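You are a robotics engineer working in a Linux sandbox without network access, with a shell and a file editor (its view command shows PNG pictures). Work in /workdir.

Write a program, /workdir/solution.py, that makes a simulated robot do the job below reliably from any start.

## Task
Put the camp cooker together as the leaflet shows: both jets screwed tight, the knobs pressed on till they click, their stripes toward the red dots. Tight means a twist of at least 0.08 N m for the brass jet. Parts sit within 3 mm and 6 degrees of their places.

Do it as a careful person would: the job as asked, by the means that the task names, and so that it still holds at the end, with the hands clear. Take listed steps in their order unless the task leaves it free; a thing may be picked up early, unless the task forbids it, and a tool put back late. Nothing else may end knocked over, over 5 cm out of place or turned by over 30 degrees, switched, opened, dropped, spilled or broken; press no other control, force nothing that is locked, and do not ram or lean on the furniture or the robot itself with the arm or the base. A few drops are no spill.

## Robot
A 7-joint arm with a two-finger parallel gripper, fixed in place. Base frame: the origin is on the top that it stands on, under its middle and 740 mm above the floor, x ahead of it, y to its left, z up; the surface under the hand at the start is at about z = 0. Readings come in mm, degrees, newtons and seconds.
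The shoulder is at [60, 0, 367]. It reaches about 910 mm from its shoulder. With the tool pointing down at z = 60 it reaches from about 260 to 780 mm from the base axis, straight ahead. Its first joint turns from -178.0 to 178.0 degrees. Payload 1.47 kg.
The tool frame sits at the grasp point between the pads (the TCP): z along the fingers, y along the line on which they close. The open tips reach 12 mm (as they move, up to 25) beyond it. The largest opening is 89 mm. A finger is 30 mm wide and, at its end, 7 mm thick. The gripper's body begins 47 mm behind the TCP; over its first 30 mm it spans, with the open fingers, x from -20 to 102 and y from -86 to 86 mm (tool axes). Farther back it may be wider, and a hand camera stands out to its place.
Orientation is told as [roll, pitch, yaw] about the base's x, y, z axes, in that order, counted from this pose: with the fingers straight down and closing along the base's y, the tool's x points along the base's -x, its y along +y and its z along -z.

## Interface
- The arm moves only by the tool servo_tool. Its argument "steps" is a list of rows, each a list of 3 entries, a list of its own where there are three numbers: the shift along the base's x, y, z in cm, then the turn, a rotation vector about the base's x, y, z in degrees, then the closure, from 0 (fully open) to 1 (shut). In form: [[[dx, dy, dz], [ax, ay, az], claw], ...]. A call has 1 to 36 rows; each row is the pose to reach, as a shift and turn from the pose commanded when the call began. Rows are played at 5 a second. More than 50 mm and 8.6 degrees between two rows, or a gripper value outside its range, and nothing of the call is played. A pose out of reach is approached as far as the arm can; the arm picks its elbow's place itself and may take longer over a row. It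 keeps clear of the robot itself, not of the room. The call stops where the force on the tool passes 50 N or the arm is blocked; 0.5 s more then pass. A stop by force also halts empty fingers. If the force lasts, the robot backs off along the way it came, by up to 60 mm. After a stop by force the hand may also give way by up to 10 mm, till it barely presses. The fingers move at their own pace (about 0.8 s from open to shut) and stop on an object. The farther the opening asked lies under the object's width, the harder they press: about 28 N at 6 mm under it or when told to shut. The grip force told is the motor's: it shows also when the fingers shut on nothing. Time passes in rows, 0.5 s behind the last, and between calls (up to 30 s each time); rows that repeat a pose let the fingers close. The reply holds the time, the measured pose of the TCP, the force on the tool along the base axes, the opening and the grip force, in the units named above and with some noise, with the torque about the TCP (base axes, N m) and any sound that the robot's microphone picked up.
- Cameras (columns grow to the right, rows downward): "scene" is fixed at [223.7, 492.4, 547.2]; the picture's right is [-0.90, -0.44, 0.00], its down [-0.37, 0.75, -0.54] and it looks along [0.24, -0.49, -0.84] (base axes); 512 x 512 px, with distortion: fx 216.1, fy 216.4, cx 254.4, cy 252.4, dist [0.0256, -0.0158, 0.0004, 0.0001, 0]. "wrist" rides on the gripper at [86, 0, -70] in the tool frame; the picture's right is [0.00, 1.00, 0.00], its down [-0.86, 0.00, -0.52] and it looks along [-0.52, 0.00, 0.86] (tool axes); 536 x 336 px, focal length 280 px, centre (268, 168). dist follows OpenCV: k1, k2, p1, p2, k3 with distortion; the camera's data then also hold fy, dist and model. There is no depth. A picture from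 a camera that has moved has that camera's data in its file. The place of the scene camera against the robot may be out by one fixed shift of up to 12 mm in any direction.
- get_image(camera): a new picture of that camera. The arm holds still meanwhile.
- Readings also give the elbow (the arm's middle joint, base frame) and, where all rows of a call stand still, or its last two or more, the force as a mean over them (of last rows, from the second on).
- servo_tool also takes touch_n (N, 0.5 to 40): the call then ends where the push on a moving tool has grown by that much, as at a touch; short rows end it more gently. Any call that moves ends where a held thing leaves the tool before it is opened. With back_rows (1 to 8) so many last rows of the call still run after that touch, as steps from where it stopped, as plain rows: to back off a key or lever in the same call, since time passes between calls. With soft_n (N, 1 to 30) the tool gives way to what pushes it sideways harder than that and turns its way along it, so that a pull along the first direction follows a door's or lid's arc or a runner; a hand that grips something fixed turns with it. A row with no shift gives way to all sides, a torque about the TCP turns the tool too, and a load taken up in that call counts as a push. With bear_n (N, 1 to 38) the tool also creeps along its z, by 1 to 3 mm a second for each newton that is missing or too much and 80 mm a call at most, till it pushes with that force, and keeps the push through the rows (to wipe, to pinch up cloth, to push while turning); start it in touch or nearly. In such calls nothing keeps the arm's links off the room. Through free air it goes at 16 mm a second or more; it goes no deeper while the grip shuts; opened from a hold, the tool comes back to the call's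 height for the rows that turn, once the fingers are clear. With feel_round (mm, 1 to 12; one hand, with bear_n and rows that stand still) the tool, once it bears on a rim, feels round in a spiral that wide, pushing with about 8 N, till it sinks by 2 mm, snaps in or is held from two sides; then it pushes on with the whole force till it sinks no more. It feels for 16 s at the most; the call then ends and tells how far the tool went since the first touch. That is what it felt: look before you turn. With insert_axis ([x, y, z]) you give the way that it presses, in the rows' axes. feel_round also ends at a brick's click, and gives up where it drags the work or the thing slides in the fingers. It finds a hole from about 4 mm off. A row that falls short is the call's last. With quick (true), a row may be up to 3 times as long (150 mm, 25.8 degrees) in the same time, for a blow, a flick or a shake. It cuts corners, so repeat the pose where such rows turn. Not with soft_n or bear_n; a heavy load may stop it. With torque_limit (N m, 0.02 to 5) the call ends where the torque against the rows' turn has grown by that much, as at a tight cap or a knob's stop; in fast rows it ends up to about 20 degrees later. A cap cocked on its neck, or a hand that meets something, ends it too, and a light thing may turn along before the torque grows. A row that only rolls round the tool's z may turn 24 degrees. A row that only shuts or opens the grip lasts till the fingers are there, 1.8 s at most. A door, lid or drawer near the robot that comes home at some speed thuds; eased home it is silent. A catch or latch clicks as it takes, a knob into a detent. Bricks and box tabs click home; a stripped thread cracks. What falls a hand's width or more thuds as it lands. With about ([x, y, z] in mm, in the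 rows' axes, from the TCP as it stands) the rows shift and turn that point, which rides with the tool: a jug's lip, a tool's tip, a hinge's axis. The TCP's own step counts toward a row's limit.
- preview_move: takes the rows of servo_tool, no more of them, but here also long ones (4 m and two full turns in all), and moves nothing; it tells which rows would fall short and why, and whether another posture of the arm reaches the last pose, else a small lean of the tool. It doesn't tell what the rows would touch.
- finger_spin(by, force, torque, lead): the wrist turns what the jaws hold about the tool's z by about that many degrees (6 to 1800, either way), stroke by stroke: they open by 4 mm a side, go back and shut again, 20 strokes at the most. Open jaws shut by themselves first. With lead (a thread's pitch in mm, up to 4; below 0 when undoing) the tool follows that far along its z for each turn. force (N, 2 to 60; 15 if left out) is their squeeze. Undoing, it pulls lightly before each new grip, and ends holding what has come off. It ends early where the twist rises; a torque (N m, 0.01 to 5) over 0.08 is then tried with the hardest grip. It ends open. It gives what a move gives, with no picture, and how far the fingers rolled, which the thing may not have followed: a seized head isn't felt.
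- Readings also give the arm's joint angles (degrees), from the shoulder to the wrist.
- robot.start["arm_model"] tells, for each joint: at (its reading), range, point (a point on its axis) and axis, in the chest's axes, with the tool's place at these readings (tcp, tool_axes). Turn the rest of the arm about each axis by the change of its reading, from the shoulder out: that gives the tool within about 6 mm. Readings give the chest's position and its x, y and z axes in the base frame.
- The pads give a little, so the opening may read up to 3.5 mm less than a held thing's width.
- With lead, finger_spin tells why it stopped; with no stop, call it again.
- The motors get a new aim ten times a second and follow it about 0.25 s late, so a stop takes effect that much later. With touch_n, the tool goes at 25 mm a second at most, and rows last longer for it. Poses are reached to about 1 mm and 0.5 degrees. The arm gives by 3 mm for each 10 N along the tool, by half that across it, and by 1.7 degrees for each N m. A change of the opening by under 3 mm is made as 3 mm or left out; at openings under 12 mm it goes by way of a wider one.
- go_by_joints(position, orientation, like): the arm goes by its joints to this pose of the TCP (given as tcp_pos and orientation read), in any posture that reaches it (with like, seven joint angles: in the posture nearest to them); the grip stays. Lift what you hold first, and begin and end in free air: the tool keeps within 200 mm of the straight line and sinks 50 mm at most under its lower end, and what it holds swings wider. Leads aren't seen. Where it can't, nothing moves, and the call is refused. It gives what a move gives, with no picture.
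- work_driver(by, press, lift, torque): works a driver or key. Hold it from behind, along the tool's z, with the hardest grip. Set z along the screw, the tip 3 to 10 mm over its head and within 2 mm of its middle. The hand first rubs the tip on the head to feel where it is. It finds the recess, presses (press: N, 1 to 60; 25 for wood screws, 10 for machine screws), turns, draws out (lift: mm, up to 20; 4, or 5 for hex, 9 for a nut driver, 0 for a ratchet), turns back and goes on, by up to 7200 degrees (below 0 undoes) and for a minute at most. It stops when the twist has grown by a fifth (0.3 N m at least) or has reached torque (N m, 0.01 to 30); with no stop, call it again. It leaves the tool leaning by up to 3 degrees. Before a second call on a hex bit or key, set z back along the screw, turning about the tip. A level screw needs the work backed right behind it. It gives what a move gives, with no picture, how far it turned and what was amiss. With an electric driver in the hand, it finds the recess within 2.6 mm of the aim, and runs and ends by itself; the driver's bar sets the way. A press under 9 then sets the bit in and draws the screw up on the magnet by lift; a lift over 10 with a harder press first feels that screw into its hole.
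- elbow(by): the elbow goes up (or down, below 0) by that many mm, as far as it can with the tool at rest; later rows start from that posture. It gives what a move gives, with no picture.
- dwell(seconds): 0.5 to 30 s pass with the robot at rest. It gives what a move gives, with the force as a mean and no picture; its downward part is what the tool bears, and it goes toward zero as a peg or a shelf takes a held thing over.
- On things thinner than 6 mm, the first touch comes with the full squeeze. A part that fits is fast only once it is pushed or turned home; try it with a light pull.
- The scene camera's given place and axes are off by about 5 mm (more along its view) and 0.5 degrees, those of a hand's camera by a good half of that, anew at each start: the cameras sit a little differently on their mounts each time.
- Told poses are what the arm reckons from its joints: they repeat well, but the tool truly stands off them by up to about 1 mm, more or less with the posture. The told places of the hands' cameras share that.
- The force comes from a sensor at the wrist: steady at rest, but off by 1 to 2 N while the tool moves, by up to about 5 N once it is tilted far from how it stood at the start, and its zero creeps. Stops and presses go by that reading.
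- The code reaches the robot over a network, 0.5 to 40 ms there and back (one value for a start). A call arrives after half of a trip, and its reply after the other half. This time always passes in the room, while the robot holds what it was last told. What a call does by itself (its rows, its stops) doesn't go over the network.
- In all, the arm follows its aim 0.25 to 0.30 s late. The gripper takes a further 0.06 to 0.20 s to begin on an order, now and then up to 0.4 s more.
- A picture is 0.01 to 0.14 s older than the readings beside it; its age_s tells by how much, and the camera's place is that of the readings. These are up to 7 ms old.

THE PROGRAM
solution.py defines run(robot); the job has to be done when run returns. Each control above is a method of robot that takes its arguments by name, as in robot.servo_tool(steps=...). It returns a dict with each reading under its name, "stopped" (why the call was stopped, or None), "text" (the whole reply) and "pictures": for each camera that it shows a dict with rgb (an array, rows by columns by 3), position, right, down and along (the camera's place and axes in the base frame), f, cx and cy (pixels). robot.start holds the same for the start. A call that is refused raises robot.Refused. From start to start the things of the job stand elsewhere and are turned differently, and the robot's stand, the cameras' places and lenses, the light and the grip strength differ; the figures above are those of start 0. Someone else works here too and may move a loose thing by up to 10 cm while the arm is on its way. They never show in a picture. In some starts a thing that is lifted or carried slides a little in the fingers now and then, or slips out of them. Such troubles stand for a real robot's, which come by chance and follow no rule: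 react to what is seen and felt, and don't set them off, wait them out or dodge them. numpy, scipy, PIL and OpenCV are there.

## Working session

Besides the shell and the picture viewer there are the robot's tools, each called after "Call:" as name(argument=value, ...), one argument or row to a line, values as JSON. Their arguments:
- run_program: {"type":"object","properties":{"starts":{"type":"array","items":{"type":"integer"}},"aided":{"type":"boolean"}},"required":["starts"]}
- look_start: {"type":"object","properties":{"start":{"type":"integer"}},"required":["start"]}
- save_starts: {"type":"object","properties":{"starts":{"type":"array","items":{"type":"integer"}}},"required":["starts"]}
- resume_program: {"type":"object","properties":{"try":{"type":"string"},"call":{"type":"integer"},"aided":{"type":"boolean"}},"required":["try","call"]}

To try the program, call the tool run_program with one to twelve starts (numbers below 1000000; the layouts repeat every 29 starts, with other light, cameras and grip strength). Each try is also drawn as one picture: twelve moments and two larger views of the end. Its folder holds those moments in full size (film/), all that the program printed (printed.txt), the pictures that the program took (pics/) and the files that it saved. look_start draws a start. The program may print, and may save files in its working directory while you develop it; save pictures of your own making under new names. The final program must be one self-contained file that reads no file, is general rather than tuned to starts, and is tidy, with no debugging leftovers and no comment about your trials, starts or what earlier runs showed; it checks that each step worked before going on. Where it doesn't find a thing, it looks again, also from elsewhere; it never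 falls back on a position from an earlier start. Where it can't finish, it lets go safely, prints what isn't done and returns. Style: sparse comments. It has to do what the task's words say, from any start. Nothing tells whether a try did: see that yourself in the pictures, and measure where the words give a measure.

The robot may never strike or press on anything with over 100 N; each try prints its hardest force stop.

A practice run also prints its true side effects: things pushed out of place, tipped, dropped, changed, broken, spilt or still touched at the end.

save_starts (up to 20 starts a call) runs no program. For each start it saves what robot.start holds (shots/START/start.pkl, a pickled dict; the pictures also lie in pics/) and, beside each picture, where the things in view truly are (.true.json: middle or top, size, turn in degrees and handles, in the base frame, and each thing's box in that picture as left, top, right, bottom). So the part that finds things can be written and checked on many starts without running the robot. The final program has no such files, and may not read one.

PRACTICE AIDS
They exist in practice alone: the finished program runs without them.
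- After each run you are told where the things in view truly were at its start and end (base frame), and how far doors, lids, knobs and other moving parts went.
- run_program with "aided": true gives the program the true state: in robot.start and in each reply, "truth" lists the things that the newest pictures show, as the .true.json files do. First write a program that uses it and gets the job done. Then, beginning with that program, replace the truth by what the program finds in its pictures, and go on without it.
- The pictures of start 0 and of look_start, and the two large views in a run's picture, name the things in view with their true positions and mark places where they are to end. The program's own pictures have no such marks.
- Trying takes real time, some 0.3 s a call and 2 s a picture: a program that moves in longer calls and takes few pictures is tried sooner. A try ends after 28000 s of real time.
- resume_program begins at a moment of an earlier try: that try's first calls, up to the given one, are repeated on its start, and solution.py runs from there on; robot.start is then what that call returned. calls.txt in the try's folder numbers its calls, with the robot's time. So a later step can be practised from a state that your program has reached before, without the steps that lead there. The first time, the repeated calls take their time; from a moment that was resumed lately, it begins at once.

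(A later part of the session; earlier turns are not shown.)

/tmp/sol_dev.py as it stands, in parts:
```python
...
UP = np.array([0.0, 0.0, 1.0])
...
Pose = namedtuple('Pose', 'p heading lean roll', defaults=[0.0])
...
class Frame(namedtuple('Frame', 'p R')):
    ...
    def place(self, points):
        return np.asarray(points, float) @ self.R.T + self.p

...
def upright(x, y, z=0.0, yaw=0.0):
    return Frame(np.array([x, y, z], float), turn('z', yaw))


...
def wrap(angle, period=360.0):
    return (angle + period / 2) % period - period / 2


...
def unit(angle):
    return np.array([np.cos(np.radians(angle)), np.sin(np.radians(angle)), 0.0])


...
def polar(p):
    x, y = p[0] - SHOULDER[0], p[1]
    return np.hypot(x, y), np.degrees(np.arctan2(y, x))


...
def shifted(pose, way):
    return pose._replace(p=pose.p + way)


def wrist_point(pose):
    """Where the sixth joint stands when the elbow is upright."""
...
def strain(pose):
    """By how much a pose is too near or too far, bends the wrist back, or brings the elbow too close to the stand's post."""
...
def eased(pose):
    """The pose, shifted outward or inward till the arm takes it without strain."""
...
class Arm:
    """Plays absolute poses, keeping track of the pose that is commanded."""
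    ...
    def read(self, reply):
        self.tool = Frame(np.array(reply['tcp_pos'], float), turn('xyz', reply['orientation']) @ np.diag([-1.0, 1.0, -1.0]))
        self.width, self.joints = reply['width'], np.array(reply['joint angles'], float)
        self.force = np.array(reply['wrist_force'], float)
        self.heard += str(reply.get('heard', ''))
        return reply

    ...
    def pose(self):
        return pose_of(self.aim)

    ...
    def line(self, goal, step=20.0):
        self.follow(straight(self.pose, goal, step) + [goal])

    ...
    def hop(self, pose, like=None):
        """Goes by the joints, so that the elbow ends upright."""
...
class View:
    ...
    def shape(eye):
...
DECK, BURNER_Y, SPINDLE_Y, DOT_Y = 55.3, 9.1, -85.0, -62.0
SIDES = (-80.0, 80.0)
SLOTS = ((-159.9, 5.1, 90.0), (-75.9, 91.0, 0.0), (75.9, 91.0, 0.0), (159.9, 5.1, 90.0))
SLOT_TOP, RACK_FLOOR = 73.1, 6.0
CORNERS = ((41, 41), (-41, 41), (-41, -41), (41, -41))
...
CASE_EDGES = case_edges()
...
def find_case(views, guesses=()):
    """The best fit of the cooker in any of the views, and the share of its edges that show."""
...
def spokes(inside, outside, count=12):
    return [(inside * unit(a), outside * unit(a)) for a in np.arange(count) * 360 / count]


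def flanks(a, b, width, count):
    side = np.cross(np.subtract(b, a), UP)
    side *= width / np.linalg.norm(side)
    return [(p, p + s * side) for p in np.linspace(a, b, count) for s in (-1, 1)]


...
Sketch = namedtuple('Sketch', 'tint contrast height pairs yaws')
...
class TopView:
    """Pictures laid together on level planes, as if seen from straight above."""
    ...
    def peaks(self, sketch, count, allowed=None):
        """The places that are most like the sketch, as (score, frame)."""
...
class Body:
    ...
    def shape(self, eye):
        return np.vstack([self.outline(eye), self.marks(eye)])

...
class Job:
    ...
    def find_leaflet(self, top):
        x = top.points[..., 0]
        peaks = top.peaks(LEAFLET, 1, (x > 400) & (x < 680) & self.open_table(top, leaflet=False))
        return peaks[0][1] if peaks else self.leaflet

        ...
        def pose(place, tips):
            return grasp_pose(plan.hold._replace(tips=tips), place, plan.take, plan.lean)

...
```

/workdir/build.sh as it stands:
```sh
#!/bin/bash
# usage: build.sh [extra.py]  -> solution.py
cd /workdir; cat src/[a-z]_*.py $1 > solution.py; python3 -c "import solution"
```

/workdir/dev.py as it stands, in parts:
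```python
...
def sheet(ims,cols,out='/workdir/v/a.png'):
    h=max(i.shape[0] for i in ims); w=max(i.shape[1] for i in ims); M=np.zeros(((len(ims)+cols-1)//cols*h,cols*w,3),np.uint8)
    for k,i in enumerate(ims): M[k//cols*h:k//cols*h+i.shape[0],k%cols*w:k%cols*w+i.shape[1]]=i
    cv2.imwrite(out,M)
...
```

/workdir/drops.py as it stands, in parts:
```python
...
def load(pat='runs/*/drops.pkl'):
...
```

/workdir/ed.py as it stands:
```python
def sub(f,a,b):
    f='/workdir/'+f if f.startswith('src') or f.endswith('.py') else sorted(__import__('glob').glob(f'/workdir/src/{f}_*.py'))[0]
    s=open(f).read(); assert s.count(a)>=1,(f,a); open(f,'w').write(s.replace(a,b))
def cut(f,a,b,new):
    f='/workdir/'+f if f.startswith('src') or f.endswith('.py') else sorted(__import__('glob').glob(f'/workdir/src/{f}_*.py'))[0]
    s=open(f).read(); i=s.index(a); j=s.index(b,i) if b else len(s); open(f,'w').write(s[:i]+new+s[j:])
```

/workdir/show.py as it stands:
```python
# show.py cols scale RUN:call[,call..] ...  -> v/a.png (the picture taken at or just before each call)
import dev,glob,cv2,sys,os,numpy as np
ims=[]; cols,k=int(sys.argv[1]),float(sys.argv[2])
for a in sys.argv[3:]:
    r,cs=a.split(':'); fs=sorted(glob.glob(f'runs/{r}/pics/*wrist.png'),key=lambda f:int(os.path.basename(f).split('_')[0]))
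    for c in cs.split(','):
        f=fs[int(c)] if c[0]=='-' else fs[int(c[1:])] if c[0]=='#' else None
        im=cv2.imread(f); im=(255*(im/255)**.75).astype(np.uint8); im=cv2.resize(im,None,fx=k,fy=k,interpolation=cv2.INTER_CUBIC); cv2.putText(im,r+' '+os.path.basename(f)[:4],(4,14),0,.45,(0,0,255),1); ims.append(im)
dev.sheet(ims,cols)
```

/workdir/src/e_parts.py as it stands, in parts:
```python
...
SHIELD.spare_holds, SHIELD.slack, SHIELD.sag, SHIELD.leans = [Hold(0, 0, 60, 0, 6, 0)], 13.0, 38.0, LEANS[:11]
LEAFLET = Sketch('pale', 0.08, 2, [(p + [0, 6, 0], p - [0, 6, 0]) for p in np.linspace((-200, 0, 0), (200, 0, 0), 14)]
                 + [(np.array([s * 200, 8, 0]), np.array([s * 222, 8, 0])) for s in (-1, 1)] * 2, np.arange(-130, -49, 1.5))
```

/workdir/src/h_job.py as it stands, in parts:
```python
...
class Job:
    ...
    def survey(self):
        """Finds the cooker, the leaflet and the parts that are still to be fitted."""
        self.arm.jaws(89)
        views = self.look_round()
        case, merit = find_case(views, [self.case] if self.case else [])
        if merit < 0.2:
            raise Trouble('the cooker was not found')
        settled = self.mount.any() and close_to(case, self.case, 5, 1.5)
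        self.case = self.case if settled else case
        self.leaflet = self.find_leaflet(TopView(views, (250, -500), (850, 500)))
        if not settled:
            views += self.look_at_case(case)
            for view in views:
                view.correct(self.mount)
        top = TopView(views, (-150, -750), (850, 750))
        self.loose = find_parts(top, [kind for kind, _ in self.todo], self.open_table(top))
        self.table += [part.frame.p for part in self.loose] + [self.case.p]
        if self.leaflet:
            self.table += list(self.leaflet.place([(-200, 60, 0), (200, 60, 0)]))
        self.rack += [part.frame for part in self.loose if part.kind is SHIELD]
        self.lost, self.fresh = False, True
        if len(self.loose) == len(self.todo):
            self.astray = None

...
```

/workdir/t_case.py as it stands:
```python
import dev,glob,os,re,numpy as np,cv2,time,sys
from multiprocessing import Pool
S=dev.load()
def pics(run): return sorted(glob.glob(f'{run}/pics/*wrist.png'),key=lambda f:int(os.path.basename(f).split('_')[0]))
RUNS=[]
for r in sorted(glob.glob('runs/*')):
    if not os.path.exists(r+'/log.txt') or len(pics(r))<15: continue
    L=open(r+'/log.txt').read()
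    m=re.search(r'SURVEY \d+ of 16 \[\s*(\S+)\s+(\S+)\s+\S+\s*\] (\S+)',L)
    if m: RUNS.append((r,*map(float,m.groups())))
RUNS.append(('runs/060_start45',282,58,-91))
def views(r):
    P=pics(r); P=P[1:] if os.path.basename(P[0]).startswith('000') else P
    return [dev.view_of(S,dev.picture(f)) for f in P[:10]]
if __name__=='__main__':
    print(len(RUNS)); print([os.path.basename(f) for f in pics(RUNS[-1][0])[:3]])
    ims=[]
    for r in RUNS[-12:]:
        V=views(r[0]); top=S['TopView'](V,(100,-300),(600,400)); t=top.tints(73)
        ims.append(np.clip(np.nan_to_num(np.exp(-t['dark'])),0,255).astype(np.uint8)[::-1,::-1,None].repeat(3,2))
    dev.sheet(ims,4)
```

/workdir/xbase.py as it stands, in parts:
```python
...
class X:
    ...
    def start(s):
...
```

```bash
cd /workdir; cat > /tmp/t1.py <<'E'
import sys; sys.path.insert(0,'/workdir')
from t_case import *
globals().update({k:S[k] for k in 'Sketch upright flanks SLOTS SLOT_TOP TopView fit case_shape match CASE_EDGES wrap UP spokes CORNERS SIDES BURNER_Y SPINDLE_Y find_case'.split()})
slots=[upright(x,y,0,yaw).place(pair) for x,y,yaw in SLOTS for pair in flanks((-62,0,0),(62,0,0),6,6)]
holes=[upright(x+dx,BURNER_Y+dy).place(pair) for x in SIDES for dx,dy in CORNERS for pair in spokes(1,14,4)]
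SK=[Sketch('dark',0.4,SLOT_TOP,slots,np.arange(0,360,2)),Sketch('dark',0.3,62,holes,np.arange(0,180,2)),Sketch('dark',0.3,68,slots+holes,np.arange(0,360,2)),Sketch('dark',0.3,66,slots+holes*2,np.arange(0,360,2))]
S['case_guesses']=lambda v:[]
def one(r):
    V=views(r[0]); t=time.time(); top=TopView(V,(150,-400),(600,400)); out=r[0][5:].ljust(13)
    for k,s in enumerate(SK):
        if k==0: continue
        P=top.peaks(s,2)
        out+=' | '+' '.join('%.2f(%.0f,%.0f)'%(s,np.linalg.norm(f.p[:2]-r[1:3]),wrap(f.yaw-r[3])) for s,f in P).ljust(28)
        if k==2: f,m=find_case(V,[f for s,f in P]); o2=' fit %.2f %.0f %.1f'%(m,np.linalg.norm(f.p[:2]-r[1:3]),wrap(f.yaw-r[3]))
    return out+o2
with Pool(2) as p: print('\n'.join(p.map(one,RUNS)))
E
cd /workdir; python3 /tmp/t1.py
```

```text
035_start5    | 0.99(17,-180) 0.77(84,-178)  | 0.53(8,0) 0.39(76,0)         | 0.65(7,0) 0.46(76,0)         fit 0.87 1 1.2
035_start8    | 0.97(19,-179) 0.75(79,-179)  | 0.65(5,1) 0.48(25,-179)      | 0.70(5,1) 0.62(23,-179)      fit 0.63 2 0.2
036_start0    | 0.98(18,-180) 0.75(82,-180)  | 0.58(1,0) 0.43(26,178)       | 0.65(20,-180) 0.45(83,-180)  fit 0.86 1 0.3
036_start5    | 0.99(16,-180) 0.75(82,-180)  | 0.52(8,0) 0.38(98,-90)       | 0.63(7,0) 0.46(76,0)         fit 0.87 1 1.2
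036_start8    | 0.97(19,-179) 0.74(78,-179)  | 0.65(5,1) 0.47(23,-179)      | 0.70(5,1) 0.61(23,-179)      fit 0.64 2 0.2
037_start3    | 0.95(15,-179) 0.68(86,-179)  | 0.63(5,1) 0.39(84,1)         | 0.73(5,1) 0.47(84,1)         fit 0.65 4 0.1
037_start4    | 0.94(21,-179) 0.76(82,179)   | 0.54(5,1) 0.39(93,-91)       | 0.66(3,1) 0.49(77,1)         fit 0.99 4 0.2
037_start5    | 0.98(16,-180) 0.76(84,-178)  | 0.54(8,0) 0.38(76,0)         | 0.65(7,0) 0.47(76,0)         fit 0.84 1 1.3
041_start1    | 0.93(20,179) 0.64(84,179)    | 0.64(3,-1) 0.45(98,-89)      | 0.70(3,-1) 0.47(98,-89)      fit 0.97 3 0.2
041_start8    | 0.97(17,-179) 0.75(80,-179)  | 0.66(5,1) 0.46(23,-179)      | 0.71(5,1) 0.60(23,-179)      fit 0.64 2 0.2
048_start2    | 0.99(18,-179) 0.74(83,-179)  | 0.56(8,-1) 0.36(99,-89)      | 0.60(20,-179) 0.42(85,-179)  fit 0.89 1 0.1
048_start9    | 0.94(19,-179) 0.70(80,179)   | 0.54(11,-1) 0.35(59,-179)    | 0.65(21,-179) 0.41(61,-179)  fit 0.82 2 -0.1
049_start29   | 0.92(20,-180) 0.73(80,-180)  | 0.47(10,0) 0.31(80,0)        | 0.47(24,-180) 0.36(80,0)     fit 0.71 2 -0.1
049_start33   | 0.98(15,180) 0.80(83,180)    | 0.66(3,-0) 0.46(23,-178)     | 0.75(1,2) 0.50(25,-178)      fit 0.99 1 0.6
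049_start34   | 0.96(16,179) 0.73(83,-179)   | 0.45(20,179) 0.34(99,89)     | 0.53(20,179) 0.41(83,-179)   fit 0.27 20 179.7
049_start39   | 0.99(17,180) 0.76(82,180)    | 0.69(1,-0) 0.42(98,-90)      | 0.74(1,-0) 0.47(80,-0)       fit 0.94 1 -0.0
049_start40   | 0.93(20,179) 0.76(82,179)    | 0.53(2,-1) 0.39(28,179)      | 0.65(2,-1) 0.44(83,-1)       fit 0.96 1 -0.2
049_start41   | 0.97(21,180) 0.75(81,180)    | 0.59(2,-0) 0.51(27,180)      | 0.64(2,-0) 0.54(27,180)      fit 0.68 3 0.0
055_start30   | 0.96(18,-179) 0.64(87,-179)  | 0.65(3,1) 0.40(96,-89)       | 0.69(3,1) 0.41(99,-89)       fit 0.81 4 -0.3
055_start31   | 0.99(16,-180) 0.74(86,-180)  | 0.63(3,0) 0.39(24,-180)      | 0.62(3,0) 0.46(27,-180)      fit 0.89 4 0.0
055_start32   | 0.96(17,-179) 0.69(83,-179)  | 0.71(2,1) 0.41(82,1)         | 0.77(2,1) 0.49(82,1)         fit 0.93 3 0.0
055_start35   | 0.99(17,180) 0.80(79,180)    | 0.55(3,-0) 0.39(25,180)      | 0.59(3,-0) 0.47(25,180)      fit 0.76 3 -0.3
055_start36   | 0.97(1,0) 0.81(81,0)         | 0.58(1,0) 0.35(80,-180)      | 0.65(1,0) 0.47(80,-180)      fit 0.71 2 0.3
055_start37   | 0.95(16,179) 0.71(80,179)    | 0.57(4,-1) 0.37(96,91)       | 0.64(4,-1) 0.46(24,-179)     fit 0.77 3 0.1
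055_start38   | 0.93(21,179) 0.69(82,179)    | 0.54(11,-1) 0.32(98,89)      | 0.58(25,179) 0.39(57,179)    fit 0.81 1 -0.5
055_start42   | 0.95(17,-180) 0.65(82,-180)  | 0.77(2,0) 0.42(97,-90)       | 0.78(2,0) 0.44(78,0)         fit 0.88 3 0.0
060_start43   | 0.94(15,-179) 0.68(81,-177)  | 0.38(9,1)                    | 0.51(17,-179) 0.37(81,179)   fit 0.58 5 0.0
060_start44   | 0.97(20,180) 0.68(84,180)    | 0.52(8,-0) 0.34(89,90)       | 0.62(22,180) 0.41(82,-2)     fit 0.77 2 -0.1
060_start46   | 0.96(18,-180) 0.67(84,-180)  | 0.70(2,0) 0.39(98,90)        | 0.75(2,0) 0.45(82,0)         fit 0.65 1 -0.3
060_start47   | 0.93(18,-179) 0.76(83,-179)  | 0.64(2,1) 0.41(97,91)        | 0.73(2,1) 0.48(80,1)         fit 0.96 0 -0.1
060_start48   | 0.98(14,179) 0.71(82,179)    | 0.74(4,-1) 0.45(22,179)      | 0.80(4,-1) 0.58(22,-179)     fit 0.82 1 -0.6
060_start45   | 0.98(23,-179) 0.71(91,-179)  | 0.59(8,1) 0.41(29,179)       | 0.63(8,1) 0.43(29,-179)      fit 0.58 9 0.1
```

```bash
cd /workdir; ./py <<'E'
from ed import *
sub('e',"LEAFLET = Sketch(","""SOCKETS = Sketch('dark', 0.3, 62, [np.add(pair, [x + dx, dy, 0]) for x in SIDES for dx, dy in CORNERS for pair in spokes(1, 14, 4)],
                 range(0, 180, 2))
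LEAFLET = Sketch(""")
sub('h',"""        case, merit = find_case(views, [self.case] if self.case else [])
""","""        top = TopView(views, (150, -500), (850, 500))
        guesses = [peak * upright(0, 0, 0, yaw) * upright(0, -BURNER_Y) for _, peak in top.peaks(SOCKETS, 2) for yaw in (0, 180)]
        case, merit = find_case(views, guesses + [self.case] * bool(self.case))
""")
sub('h',"self.find_leaflet(TopView(views, (250, -500), (850, 500)))","self.find_leaflet(top)")
E
cat > /tmp/t1.py <<'E'
import sys; sys.path.insert(0,'/workdir')
from t_case import *
globals().update({k:S[k] for k in 'upright TopView wrap BURNER_Y SOCKETS find_case'.split()})
def one(r):
    V=views(r[0]); t=time.time(); top=TopView(V,(150,-500),(850,500))
    G=[peak * upright(0, 0, 0, yaw) * upright(0, -BURNER_Y) for _, peak in top.peaks(SOCKETS, 2) for yaw in (0, 180)]
    f,m=find_case(V,G)
    return '%s:%.2f,%.0f,%.1f'%(r[0][-2:],m,np.linalg.norm(f.p[:2]-r[1:3]),wrap(f.yaw-r[3]))
with Pool(2) as p: print(' '.join(p.map(one,RUNS)))
E
python3 /tmp/t1.py; grep -v "touch\|again\|grip \[" runs/060_start48/log.txt | cut -c1-260 | head -50
```

```text
t5:0.87,1,1.2 t8:0.63,2,0.2 t0:0.86,1,0.3 t5:0.87,1,1.2 t8:0.65,2,0.2 t3:0.64,4,0.2 t4:0.99,4,0.2 t5:0.85,1,1.3 t1:0.97,3,0.2 t8:0.64,2,0.2 t2:0.89,1,0.1 t9:0.83,2,-0.1 29:0.71,2,-0.1 33:0.99,1,0.6 34:0.65,2,-0.2 39:0.94,1,-0.0 40:0.97,1,-0.2 41:0.68,3,0.0 30:0.81,4,-0.3 31:0.89,4,0.0 32:0.94,3,0.0 35:0.76,3,-0.3 36:0.71,2,0.2 37:0.79,3,0.1 38:0.81,1,-0.5 42:0.89,3,0.0 43:0.59,5,0.0 44:0.76,2,-0.1 46:0.67,1,-0.3 47:0.96,0,-0.1 48:0.82,1,-0.6 45:0.59,9,0.1
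[49 #14 62s] SURVEY 16 of 16 [290.   80.4   0. ] -93.0 [ 1.4 -1.4  5.4  0.2 -0.2 -0.4 -0.1  0.1 -0.3] [560. -10.   0.]
[49 #14 62s] BRASS JET [ 246.7 -174.6] cost 2 lean 0  r255 b-43 t3 r291 b33 t3
[62 #16 89s]     width 15.9
[68 #17 101s]     check_load [-0.   0.   0.4] [ 0. -0. -0.] 0.95
[68 #17 101s]     check_case [0.2 0.2 0.1] [0. 0. 0.] 0.86
[70 #17 110s]     felt [-0.3  0.3  3.9]
[73 #17 161s] spin [302.8, 159.7, 99.8] None 720.0 6 [0.04, 0.05, 0.0] 24.9
[76 #17 218s] spin [303.2, 160.0, 99.8] the twist at the wrist rose to the torque asked for 700.0 7 [0.02, 0.06, 0.01] 24.9
[78 #17 220s] BRASS JET [ 142.7 -195.6] cost 11 lean 0  r212 b-67 t-2 r235 b0 t-3
[88 #18 236s] TROUBLE the brass jet was not gripped
[113 #22 288s] STOP servo_tool None [79.3, -220.9, 137.4] [0.0, -0.3, -0.3] [-41.7, -49.4, -75.4, 173.7, -59.5, 45.4, -58.9] ints allow a turn about the tool's z of: [60.0, 0.0]|chest position: [0.0, 0.1, 367.1]|chest axes: [[1.0, 0.0, 0.0], [0.0, 1.0, 0.0], [
[113 #22 288s] TROUBLE out of reach
[114 #22 288s] STOP servo_tool None [79.2, -220.5, 137.3] [0.2, -0.2, 0.0] [-41.8, -49.5, -75.4, 173.8, -59.5, 45.5, -58.9] ints allow a turn about the tool's z of: [60.0, 0.0]|chest position: [0.0, 0.1, 367.1]|chest axes: [[1.0, 0.0, 0.0], [0.0, 1.0, 0.0], [0
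[116 #22 289s] STOP servo_tool None [79.1, -220.6, 137.3] [0.1, -0.1, 0.0] [-41.8, -49.5, -75.4, 173.8, -59.5, 45.5, -58.9] ints allow a turn about the tool's z of: [60.0, 0.0]|chest position: [0.0, 0.1, 367.1]|chest axes: [[1.0, 0.0, 0.0], [0.0, 1.0, 0.0], [0
[118 #22 290s] STOP servo_tool None [79.1, -220.6, 137.3] [0.1, -0.2, 0.0] [-41.8, -49.5, -75.4, 173.8, -59.5, 45.5, -58.9] ints allow a turn about the tool's z of: [60.0, 0.0]|chest position: [0.0, 0.1, 367.1]|chest axes: [[1.0, 0.0, 0.0], [0.0, 1.0, 0.0], [0
[120 #22 291s] STOP servo_tool None [79.1, -220.6, 137.3] [0.1, -0.2, 0.1] [-41.8, -49.5, -75.4, 173.8, -59.5, 45.5, -58.9] ints allow a turn about the tool's z of: [60.0, 0.0]|chest position: [0.0, 0.1, 367.1]|chest axes: [[1.0, 0.0, 0.0], [0.0, 1.0, 0.0], [0
[122 #22 292s] STOP servo_tool None [79.1, -220.6, 137.3] [0.0, -0.2, 0.0] [-41.8, -49.5, -75.4, 173.8, -59.5, 45.5, -58.9] ints allow a turn about the tool's z of: [60.0, 0.0]|chest position: [0.0, 0.1, 367.1]|chest axes: [[1.0, 0.0, 0.0], [0.0, 1.0, 0.0], [0
[124 #22 292s] STOP servo_tool None [79.1, -220.6, 137.3] [0.1, -0.2, 0.0] [-41.8, -49.5, -75.4, 173.8, -59.5, 45.5, -58.9] ints allow a turn about the tool's z of: [60.0, 0.0]|chest position: [0.0, 0.1, 367.1]|chest axes: [[1.0, 0.0, 0.0], [0.0, 1.0, 0.0], [0
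[126 #22 293s] STOP servo_tool None [79.1, -220.6, 137.3] [0.0, -0.2, 0.0] [-41.8, -49.5, -75.4, 173.8, -59.5, 45.5, -58.9] ints allow a turn about the tool's z of: [60.0, 0.0]|chest position: [0.0, 0.1, 367.1]|chest axes: [[1.0, 0.0, 0.0], [0.0, 1.0, 0.0], [0
[128 #22 294s] STOP servo_tool None [79.1, -220.6, 137.3] [0.1, -0.2, 0.0] [-41.8, -49.5, -75.4, 173.8, -59.5, 45.5, -58.9] ints allow a turn about the tool's z of: [60.0, 0.0]|chest position: [0.0, 0.1, 367.1]|chest axes: [[1.0, 0.0, 0.0], [0.0, 1.0, 0.0], [0
[130 #22 295s] STOP servo_tool None [79.1, -220.6, 137.3] [0.1, -0.2, 0.0] [-41.8, -49.5, -75.4, 173.8, -59.5, 45.5, -58.9] ints allow a turn about the tool's z of: [60.0, 0.0]|chest position: [0.0, 0.1, 367.1]|chest axes: [[1.0, 0.0, 0.0], [0.0, 1.0, 0.0], [0
[132 #22 295s] STOP servo_tool None [79.1, -220.6, 137.3] [0.0, -0.1, 0.0] [-41.8, -49.5, -75.4, 173.8, -59.5, 45.5, -58.9] ints allow a turn about the tool's z of: [60.0, 0.0]|chest position: [0.0, 0.1, 367.1]|chest axes: [[1.0, 0.0, 0.0], [0.0, 1.0, 0.0], [0
[134 #22 296s] STOP servo_tool None [79.1, -220.6, 137.3] [0.1, -0.1, -0.1] [-41.8, -49.5, -75.4, 173.8, -59.5, 45.5, -58.9] ints allow a turn about the tool's z of: [60.0, 0.0]|chest position: [0.0, 0.1, 367.1]|chest axes: [[1.0, 0.0, 0.0], [0.0, 1.0, 0.0], [
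[136 #22 297s] STOP servo_tool None [79.1, -220.6, 137.3] [0.0, -0.1, -0.1] [-41.8, -49.5, -75.4, 173.8, -59.5, 45.5, -58.9] ints allow a turn about the tool's z of: [60.0, 0.0]|chest position: [0.0, 0.1, 367.1]|chest axes: [[1.0, 0.0, 0.0], [0.0, 1.0, 0.0], [
[139 #22 299s] STOP servo_tool None [79.1, -220.6, 137.3] [0.1, -0.1, -0.1] [-41.8, -49.5, -75.4, 173.8, -59.5, 45.5, -58.9] ints allow a turn about the tool's z of: [60.0, 0.0]|chest position: [0.0, 0.1, 367.1]|chest axes: [[1.0, 0.0, 0.0], [0.0, 1.0, 0.0], [
```

```bash
cd /workdir; sed -n '78,120p' runs/060_start48/calls.txt | cut -c1-170; grep -n "\[7[89] \|\[8[0-9] " runs/060_start48/log.txt | cut -c1-200; ls runs/060_start48 runs/060_start48/pics | head -60 | tr '\n' ' '; python3 show.py 3 1 "060_start48:#18,#19,#20,#21,#22"
```

```text
78 220.4 s servo_tool
79 222.9 s servo_tool
80 225.5 s servo_tool
81 228.5 s servo_tool
82 229.6 s go_by_joints
83 230.3 s servo_tool
84 230.4 s get_image
85 231.8 s servo_tool
86 233.7 s servo_tool
87 234.9 s servo_tool
88 235.7 s servo_tool
89 237.0 s servo_tool
90 238.4 s servo_tool
91 240.0 s servo_tool
92 247.5 s servo_tool
93 248.7 s servo_tool
94 251.4 s go_by_joints
95 252.2 s servo_tool
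96 253.2 s servo_tool
97 253.9 s servo_tool
98 259.1 s servo_tool
99 259.1 s get_image
100 264.7 s servo_tool
101 265.9 s go_by_joints
102 266.7 s servo_tool
103 266.7 s get_image
104 269.6 s servo_tool
105 270.8 s go_by_joints
106 271.6 s servo_tool
107 271.6 s get_image
108 276.6 s servo_tool
109 277.8 s go_by_joints
110 278.5 s servo_tool
111 278.6 s get_image
112 287.6 s servo_tool
113 288.3 s servo_tool
114 289.1 s servo_tool
115 289.9 s servo_tool
116 290.7 s servo_tool
117 291.5 s servo_tool
118 292.3 s servo_tool
119 293.1 s servo_tool
120 293.8 s servo_tool
11:[78 #17 220s] BRASS JET [ 142.7 -195.6] cost 11 lean 0  r212 b-67 t-2 r235 b0 t-3
12:[84 #18 230s]     again [0.  0.7 0. ] -0.0
13:[88 #18 236s] TROUBLE the brass jet was not gripped
runs/060_start48: calls.txt film film.png log.txt pics printed.txt snap.json solution.py  runs/060_start48/pics: 000_scene.json 000_scene.png 000_wrist.json 000_wrist.png 006_wrist.json 006_wrist.png 009_wrist.json 009_wrist.png 013_wrist.json 013_wrist.png 016_wrist.json 016_wrist.png 020_wrist.json 020_wrist.png 023_wrist.json 023_wrist.png 027_wrist.json 027_wrist.png 030_wrist.json 030_wrist.png 034_wrist.json 034_wrist.png 037_wrist.json 037_wrist.png 043_wrist.json 043_wrist.png 048_wrist.json 048_wrist.png 053_wrist.json 053_wrist.png 058_wrist.json 058_wrist.png 067_wrist.json 067_wrist.png 073_wrist.json 073_wrist.png 082_wrist.json 082_wrist.png 102_wrist.json 102_wrist.png 119_wrist.json 119_wrist.png 124_wrist.json 124_wrist.png 128_wrist.json 128_wrist.png 132_wrist.json 132_wrist.png 163_wrist.json 
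```

View /workdir/v/a.png

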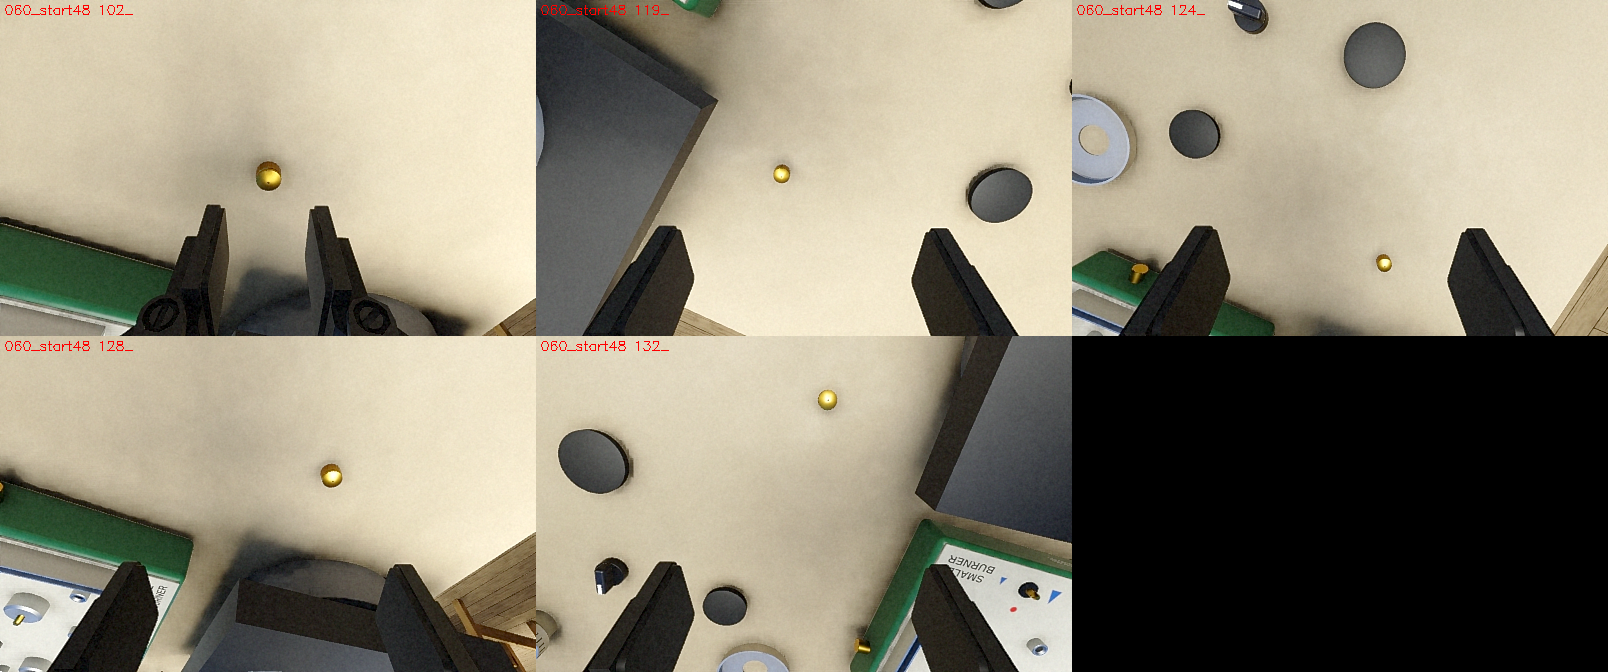

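```bash
cd /workdir; cat > /tmp/x.py <<'E'

np.set_printoptions(precision=1, suppress=True, linewidth=200)
def run(robot):
    arm=Arm(robot); print(arm.joints, robot.start['elbow'], [j['range'] for j in robot.start['arm_model']['joints']] if 'arm_model' in robot.start else '')
    def tr(name,f):
        try: r=f(); print(name,'ok',arm.tool.p,arm.joints, r if isinstance(r,str) else '')
        except Exception as e: print(name,'FAIL',str(e)[:100],arm.tool.p,arm.joints)
    def el(by):
        r=arm.read(robot.elbow(by=by)); arm.aim=arm.tool; return str(r['elbow'])+str(r['stopped'])
    print(arm.pose, strain(arm.pose), polar(wrist_point(arm.pose)))
    tr('elbow',lambda: el(100))
    tr('elbow',lambda: el(100))
    j=arm.joints.tolist()
    tr('hop in place',lambda: arm.hop(arm.pose,[j[0]+j[2],j[1],0,*j[3:]]))
    tr('out',lambda: arm.line(shifted(arm.pose,40*unit(polar(arm.pose.p)[1])+10*UP)))
    tr('hop',lambda: arm.hop(eased(Pose(arm.tool.p * [1, 1, 0] + 240 * UP, polar(arm.tool.p)[1], 0.0))))
E
./build.sh /tmp/x.py; python3 - <<'E'
import pickle,glob
f=sorted(glob.glob('/workdir/shots/*/start.pkl'))[0]; s=pickle.load(open(f,'rb')); print(s['arm_model'])
E
```

```text
{'at': [-49.01, -18.91, 9.83, 146.23, 4.01, 52.41, 137.84], 'range': [[-175.0, 175.0], [-116.0, 118.0], [-175.0, 175.0], [-3.0, 181.0], [-175.0, 175.0], [-95.0, 178.0], [-175.0, 175.0]], 'point': [[60.0, 0.0, 0.0], [60.0, 0.0, 0.0], [-2.3, 71.7, 277.2], [36.6, 40.6, 294.0], [276.6, -169.2, 146.7], [276.6, -169.2, 146.7], [333.0, -220.3, 49.8]], 'axis': [[0.0, 0.0, 1.0], [0.7548, 0.6559, 0.0], [-0.2126, 0.2446, 0.946], [0.6378, 0.7682, -0.0553], [0.5882, -0.5322, -0.609], [0.671, 0.7414, 0.0001], [0.001, -0.0007, -1.0]], 'slides': [False, False, False, False, False, False, False], 'tcp': [333.2, -220.4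, -100.0], 'tool_axes': [[-1.0, -0.0003, -0.001], [-0.0003, 1.0, -0.0007], [0.001, -0.0007, -1.0]]}
```

Call:
resume_program(
  try="060_start48",
  call=113,
)

```text
start 48: the program crashed; ended at 289 s after 0 calls; force stops 0; side effects: none; picture: runs/061_start48/film.png
truly, at the start (base frame, mm): cooker case middle [287.0, 73.0, 39.0], turned -93.0 degrees; drip dish middle [130.0, 483.0, 7.0], turned -146.0 degrees; large burner ring middle [411.0, -468.0, 17.0], turned -173.0 degrees; large burner cap middle [193.0, -394.0, 8.0], turned 100.0 degrees; pan support middle [187.0, 347.0, 31.0], turned 174.0 degrees; drip dish middle [422.0, -206.0, 7.0], turned -81.0 degrees; small burner ring middle [475.0, -74.0, 17.0], turned 114.0 degrees; small burner cap middle [325.0, -256.0, 8.0], turned -88.0 degrees; pan support middle [557.0, -304.0, 31.0], turned -146.0 degrees; wind shield middle [377.0, 384.0, 49.0], turned -79.0 degrees; wind shield middle [419.0, 392.0, 49.0], turned -79.0 degrees; wind shield middle [460.0, 399.0, 49.0], turned -79.0 degrees; wind shield middle [501.0, 407.0, 49.0], turned -79.0 degrees; brass jet middle [247.0, -175.0, 7.0], turned -46.0 degrees; gas knob middle [313.0, -381.0, 13.0], turned -86.0 degrees; brass jet middle [143.0, -195.0, 7.0], turned -36.0 degrees
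truly, at the end (base frame, mm): cooker case middle [286.0, 74.0, 39.0], turned -93.0 degrees; drip dish middle [130.0, 483.0, 7.0], turned -146.0 degrees; large burner ring middle [411.0, -468.0, 17.0], turned -173.0 degrees; large burner cap middle [193.0, -394.0, 8.0], turned 100.0 degrees; pan support middle [187.0, 347.0, 31.0], turned 174.0 degrees; drip dish middle [422.0, -206.0, 7.0], turned -81.0 degrees; small burner ring middle [475.0, -74.0, 17.0], turned 114.0 degrees; small burner cap middle [325.0, -256.0, 8.0], turned -88.0 degrees; pan support middle [557.0, -304.0, 31.0], turned -146.0 degrees; wind shield middle [377.0, 384.0, 49.0], turned -79.0 degrees; wind shield middle [419.0, 392.0, 49.0], turned -79.0 degrees; wind shield middle [460.0, 399.0, 49.0], turned -79.0 degrees; wind shield middle [501.0, 407.0, 49.0], turned -79.0 degrees; gas knob middle [313.0, -381.0, 13.0], turned -86.0 degrees; brass jet middle [92.0, -203.0, 7.0], turned -36.0 degrees; gas knob middle [515.0, -178.0, 13.0], turned 71.0 degrees
Traceback (most recent call last):
  File "solution.py", line 1799, in run
    arm=Arm(robot); print(arm.joints, robot.start['elbow'], [j['range'] for j in robot.start['arm_model']['joints']] if 'arm_model' in robot.start else '')
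                                                                                 ~~~~~~~~~~~~~~~~~~~~~~~~^^^^^^^^^^
KeyError: 'joints'
```

```bash
cd /workdir; sed -i "s/, \[j\['range'\].*$/)/" /tmp/x.py; ./build.sh /tmp/x.py
```

```text
(no output)
```

Call:
resume_program(
  try="060_start48",
  call=113,
)

```text
start 48: the program ran to its end; ended at 295 s after 6 calls; force stops 0; side effects: none; picture: runs/062_start48/film.png
truly, at the start (base frame, mm): cooker case middle [287.0, 73.0, 39.0], turned -93.0 degrees; drip dish middle [130.0, 483.0, 7.0], turned -146.0 degrees; large burner ring middle [411.0, -468.0, 17.0], turned -173.0 degrees; large burner cap middle [193.0, -394.0, 8.0], turned 100.0 degrees; pan support middle [187.0, 347.0, 31.0], turned 174.0 degrees; drip dish middle [422.0, -206.0, 7.0], turned -81.0 degrees; small burner ring middle [475.0, -74.0, 17.0], turned 114.0 degrees; small burner cap middle [325.0, -256.0, 8.0], turned -88.0 degrees; pan support middle [557.0, -304.0, 31.0], turned -146.0 degrees; wind shield middle [377.0, 384.0, 49.0], turned -79.0 degrees; wind shield middle [419.0, 392.0, 49.0], turned -79.0 degrees; wind shield middle [460.0, 399.0, 49.0], turned -79.0 degrees; wind shield middle [501.0, 407.0, 49.0], turned -79.0 degrees; brass jet middle [247.0, -175.0, 7.0], turned -46.0 degrees; gas knob middle [313.0, -381.0, 13.0], turned -86.0 degrees; brass jet middle [143.0, -195.0, 7.0], turned -36.0 degrees
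truly, at the end (base frame, mm): cooker case middle [286.0, 74.0, 39.0], turned -93.0 degrees; drip dish middle [130.0, 483.0, 7.0], turned -146.0 degrees; large burner ring middle [411.0, -468.0, 17.0], turned -173.0 degrees; large burner cap middle [193.0, -394.0, 8.0], turned 100.0 degrees; pan support middle [187.0, 347.0, 31.0], turned 174.0 degrees; drip dish middle [422.0, -206.0, 7.0], turned -81.0 degrees; small burner ring middle [475.0, -74.0, 17.0], turned 114.0 degrees; small burner cap middle [325.0, -256.0, 8.0], turned -88.0 degrees; pan support middle [557.0, -304.0, 31.0], turned -146.0 degrees; wind shield middle [377.0, 384.0, 49.0], turned -79.0 degrees; wind shield middle [419.0, 392.0, 49.0], turned -79.0 degrees; wind shield middle [460.0, 399.0, 49.0], turned -79.0 degrees; wind shield middle [501.0, 407.0, 49.0], turned -79.0 degrees; gas knob middle [313.0, -381.0, 13.0], turned -86.0 degrees; brass jet middle [92.0, -203.0, 7.0], turned -36.0 degrees; gas knob middle [515.0, -178.0, 13.0], turned 71.0 degrees
[-41.6 -49.3 -75.6 173.8 -59.6  45.3 -58.6] [-133.9, 104.1, 567.9]
Pose(p=array([  79.3, -220.8,  137.1]), heading=np.float64(1.9000000000000161), lean=np.float64(-9.99999999999999), roll=np.float64(-0.10000000000000014)) 0.0 (np.float64(147.0605997935769), np.float64(-96.18309590190253))
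elbow ok [  79.3 -220.8  137.1] [-46.8 -40.3 -67.4 175.2 -48.9  37.4 -65.8] [-95.2, 93.8, 602.9]None
elbow ok [  79.4 -220.7  137.1] [-46.8 -40.4 -67.5 175.2 -49.   37.4 -65.8] [-95.2, 93.8, 602.9]None
hop in place ok [  79.4 -220.5  137.3] [-71.  -26.9 -28.6 178.1  -5.7  27.6 -93.6] 
out ok [  83.2 -260.   147.1] [-63.9 -19.9 -31.1 170.4  -0.5  28.  -94.8] 
hop FAIL it found no way there; nothing moved [  83.2 -260.   147.1] [-63.9 -19.9 -31.1 170.4  -0.5  28.  -94.8]
```

```bash
cd /workdir; ls runs/062_start48/film; ./py <<'E'
from dev import *
fs=sorted(glob.glob('runs/062_start48/film/*.png')); ims=[cv2.imread(f) for f in fs[-2:]]+[cv2.imread('runs/060_start48/pics/000_scene.png')]
ims=[cv2.resize(i,None,fx=520/i.shape[0],fy=520/i.shape[0]) for i in ims]; sheet(ims,3)
E
```

```text
00_288s.png
01_288s.png
02_288s.png
03_288s.png
04_288s.png
05_288s.png
06_295s.png
07_295s.png
08_295s.png
09_295s.png
10_295s.png
11_295s.png
```

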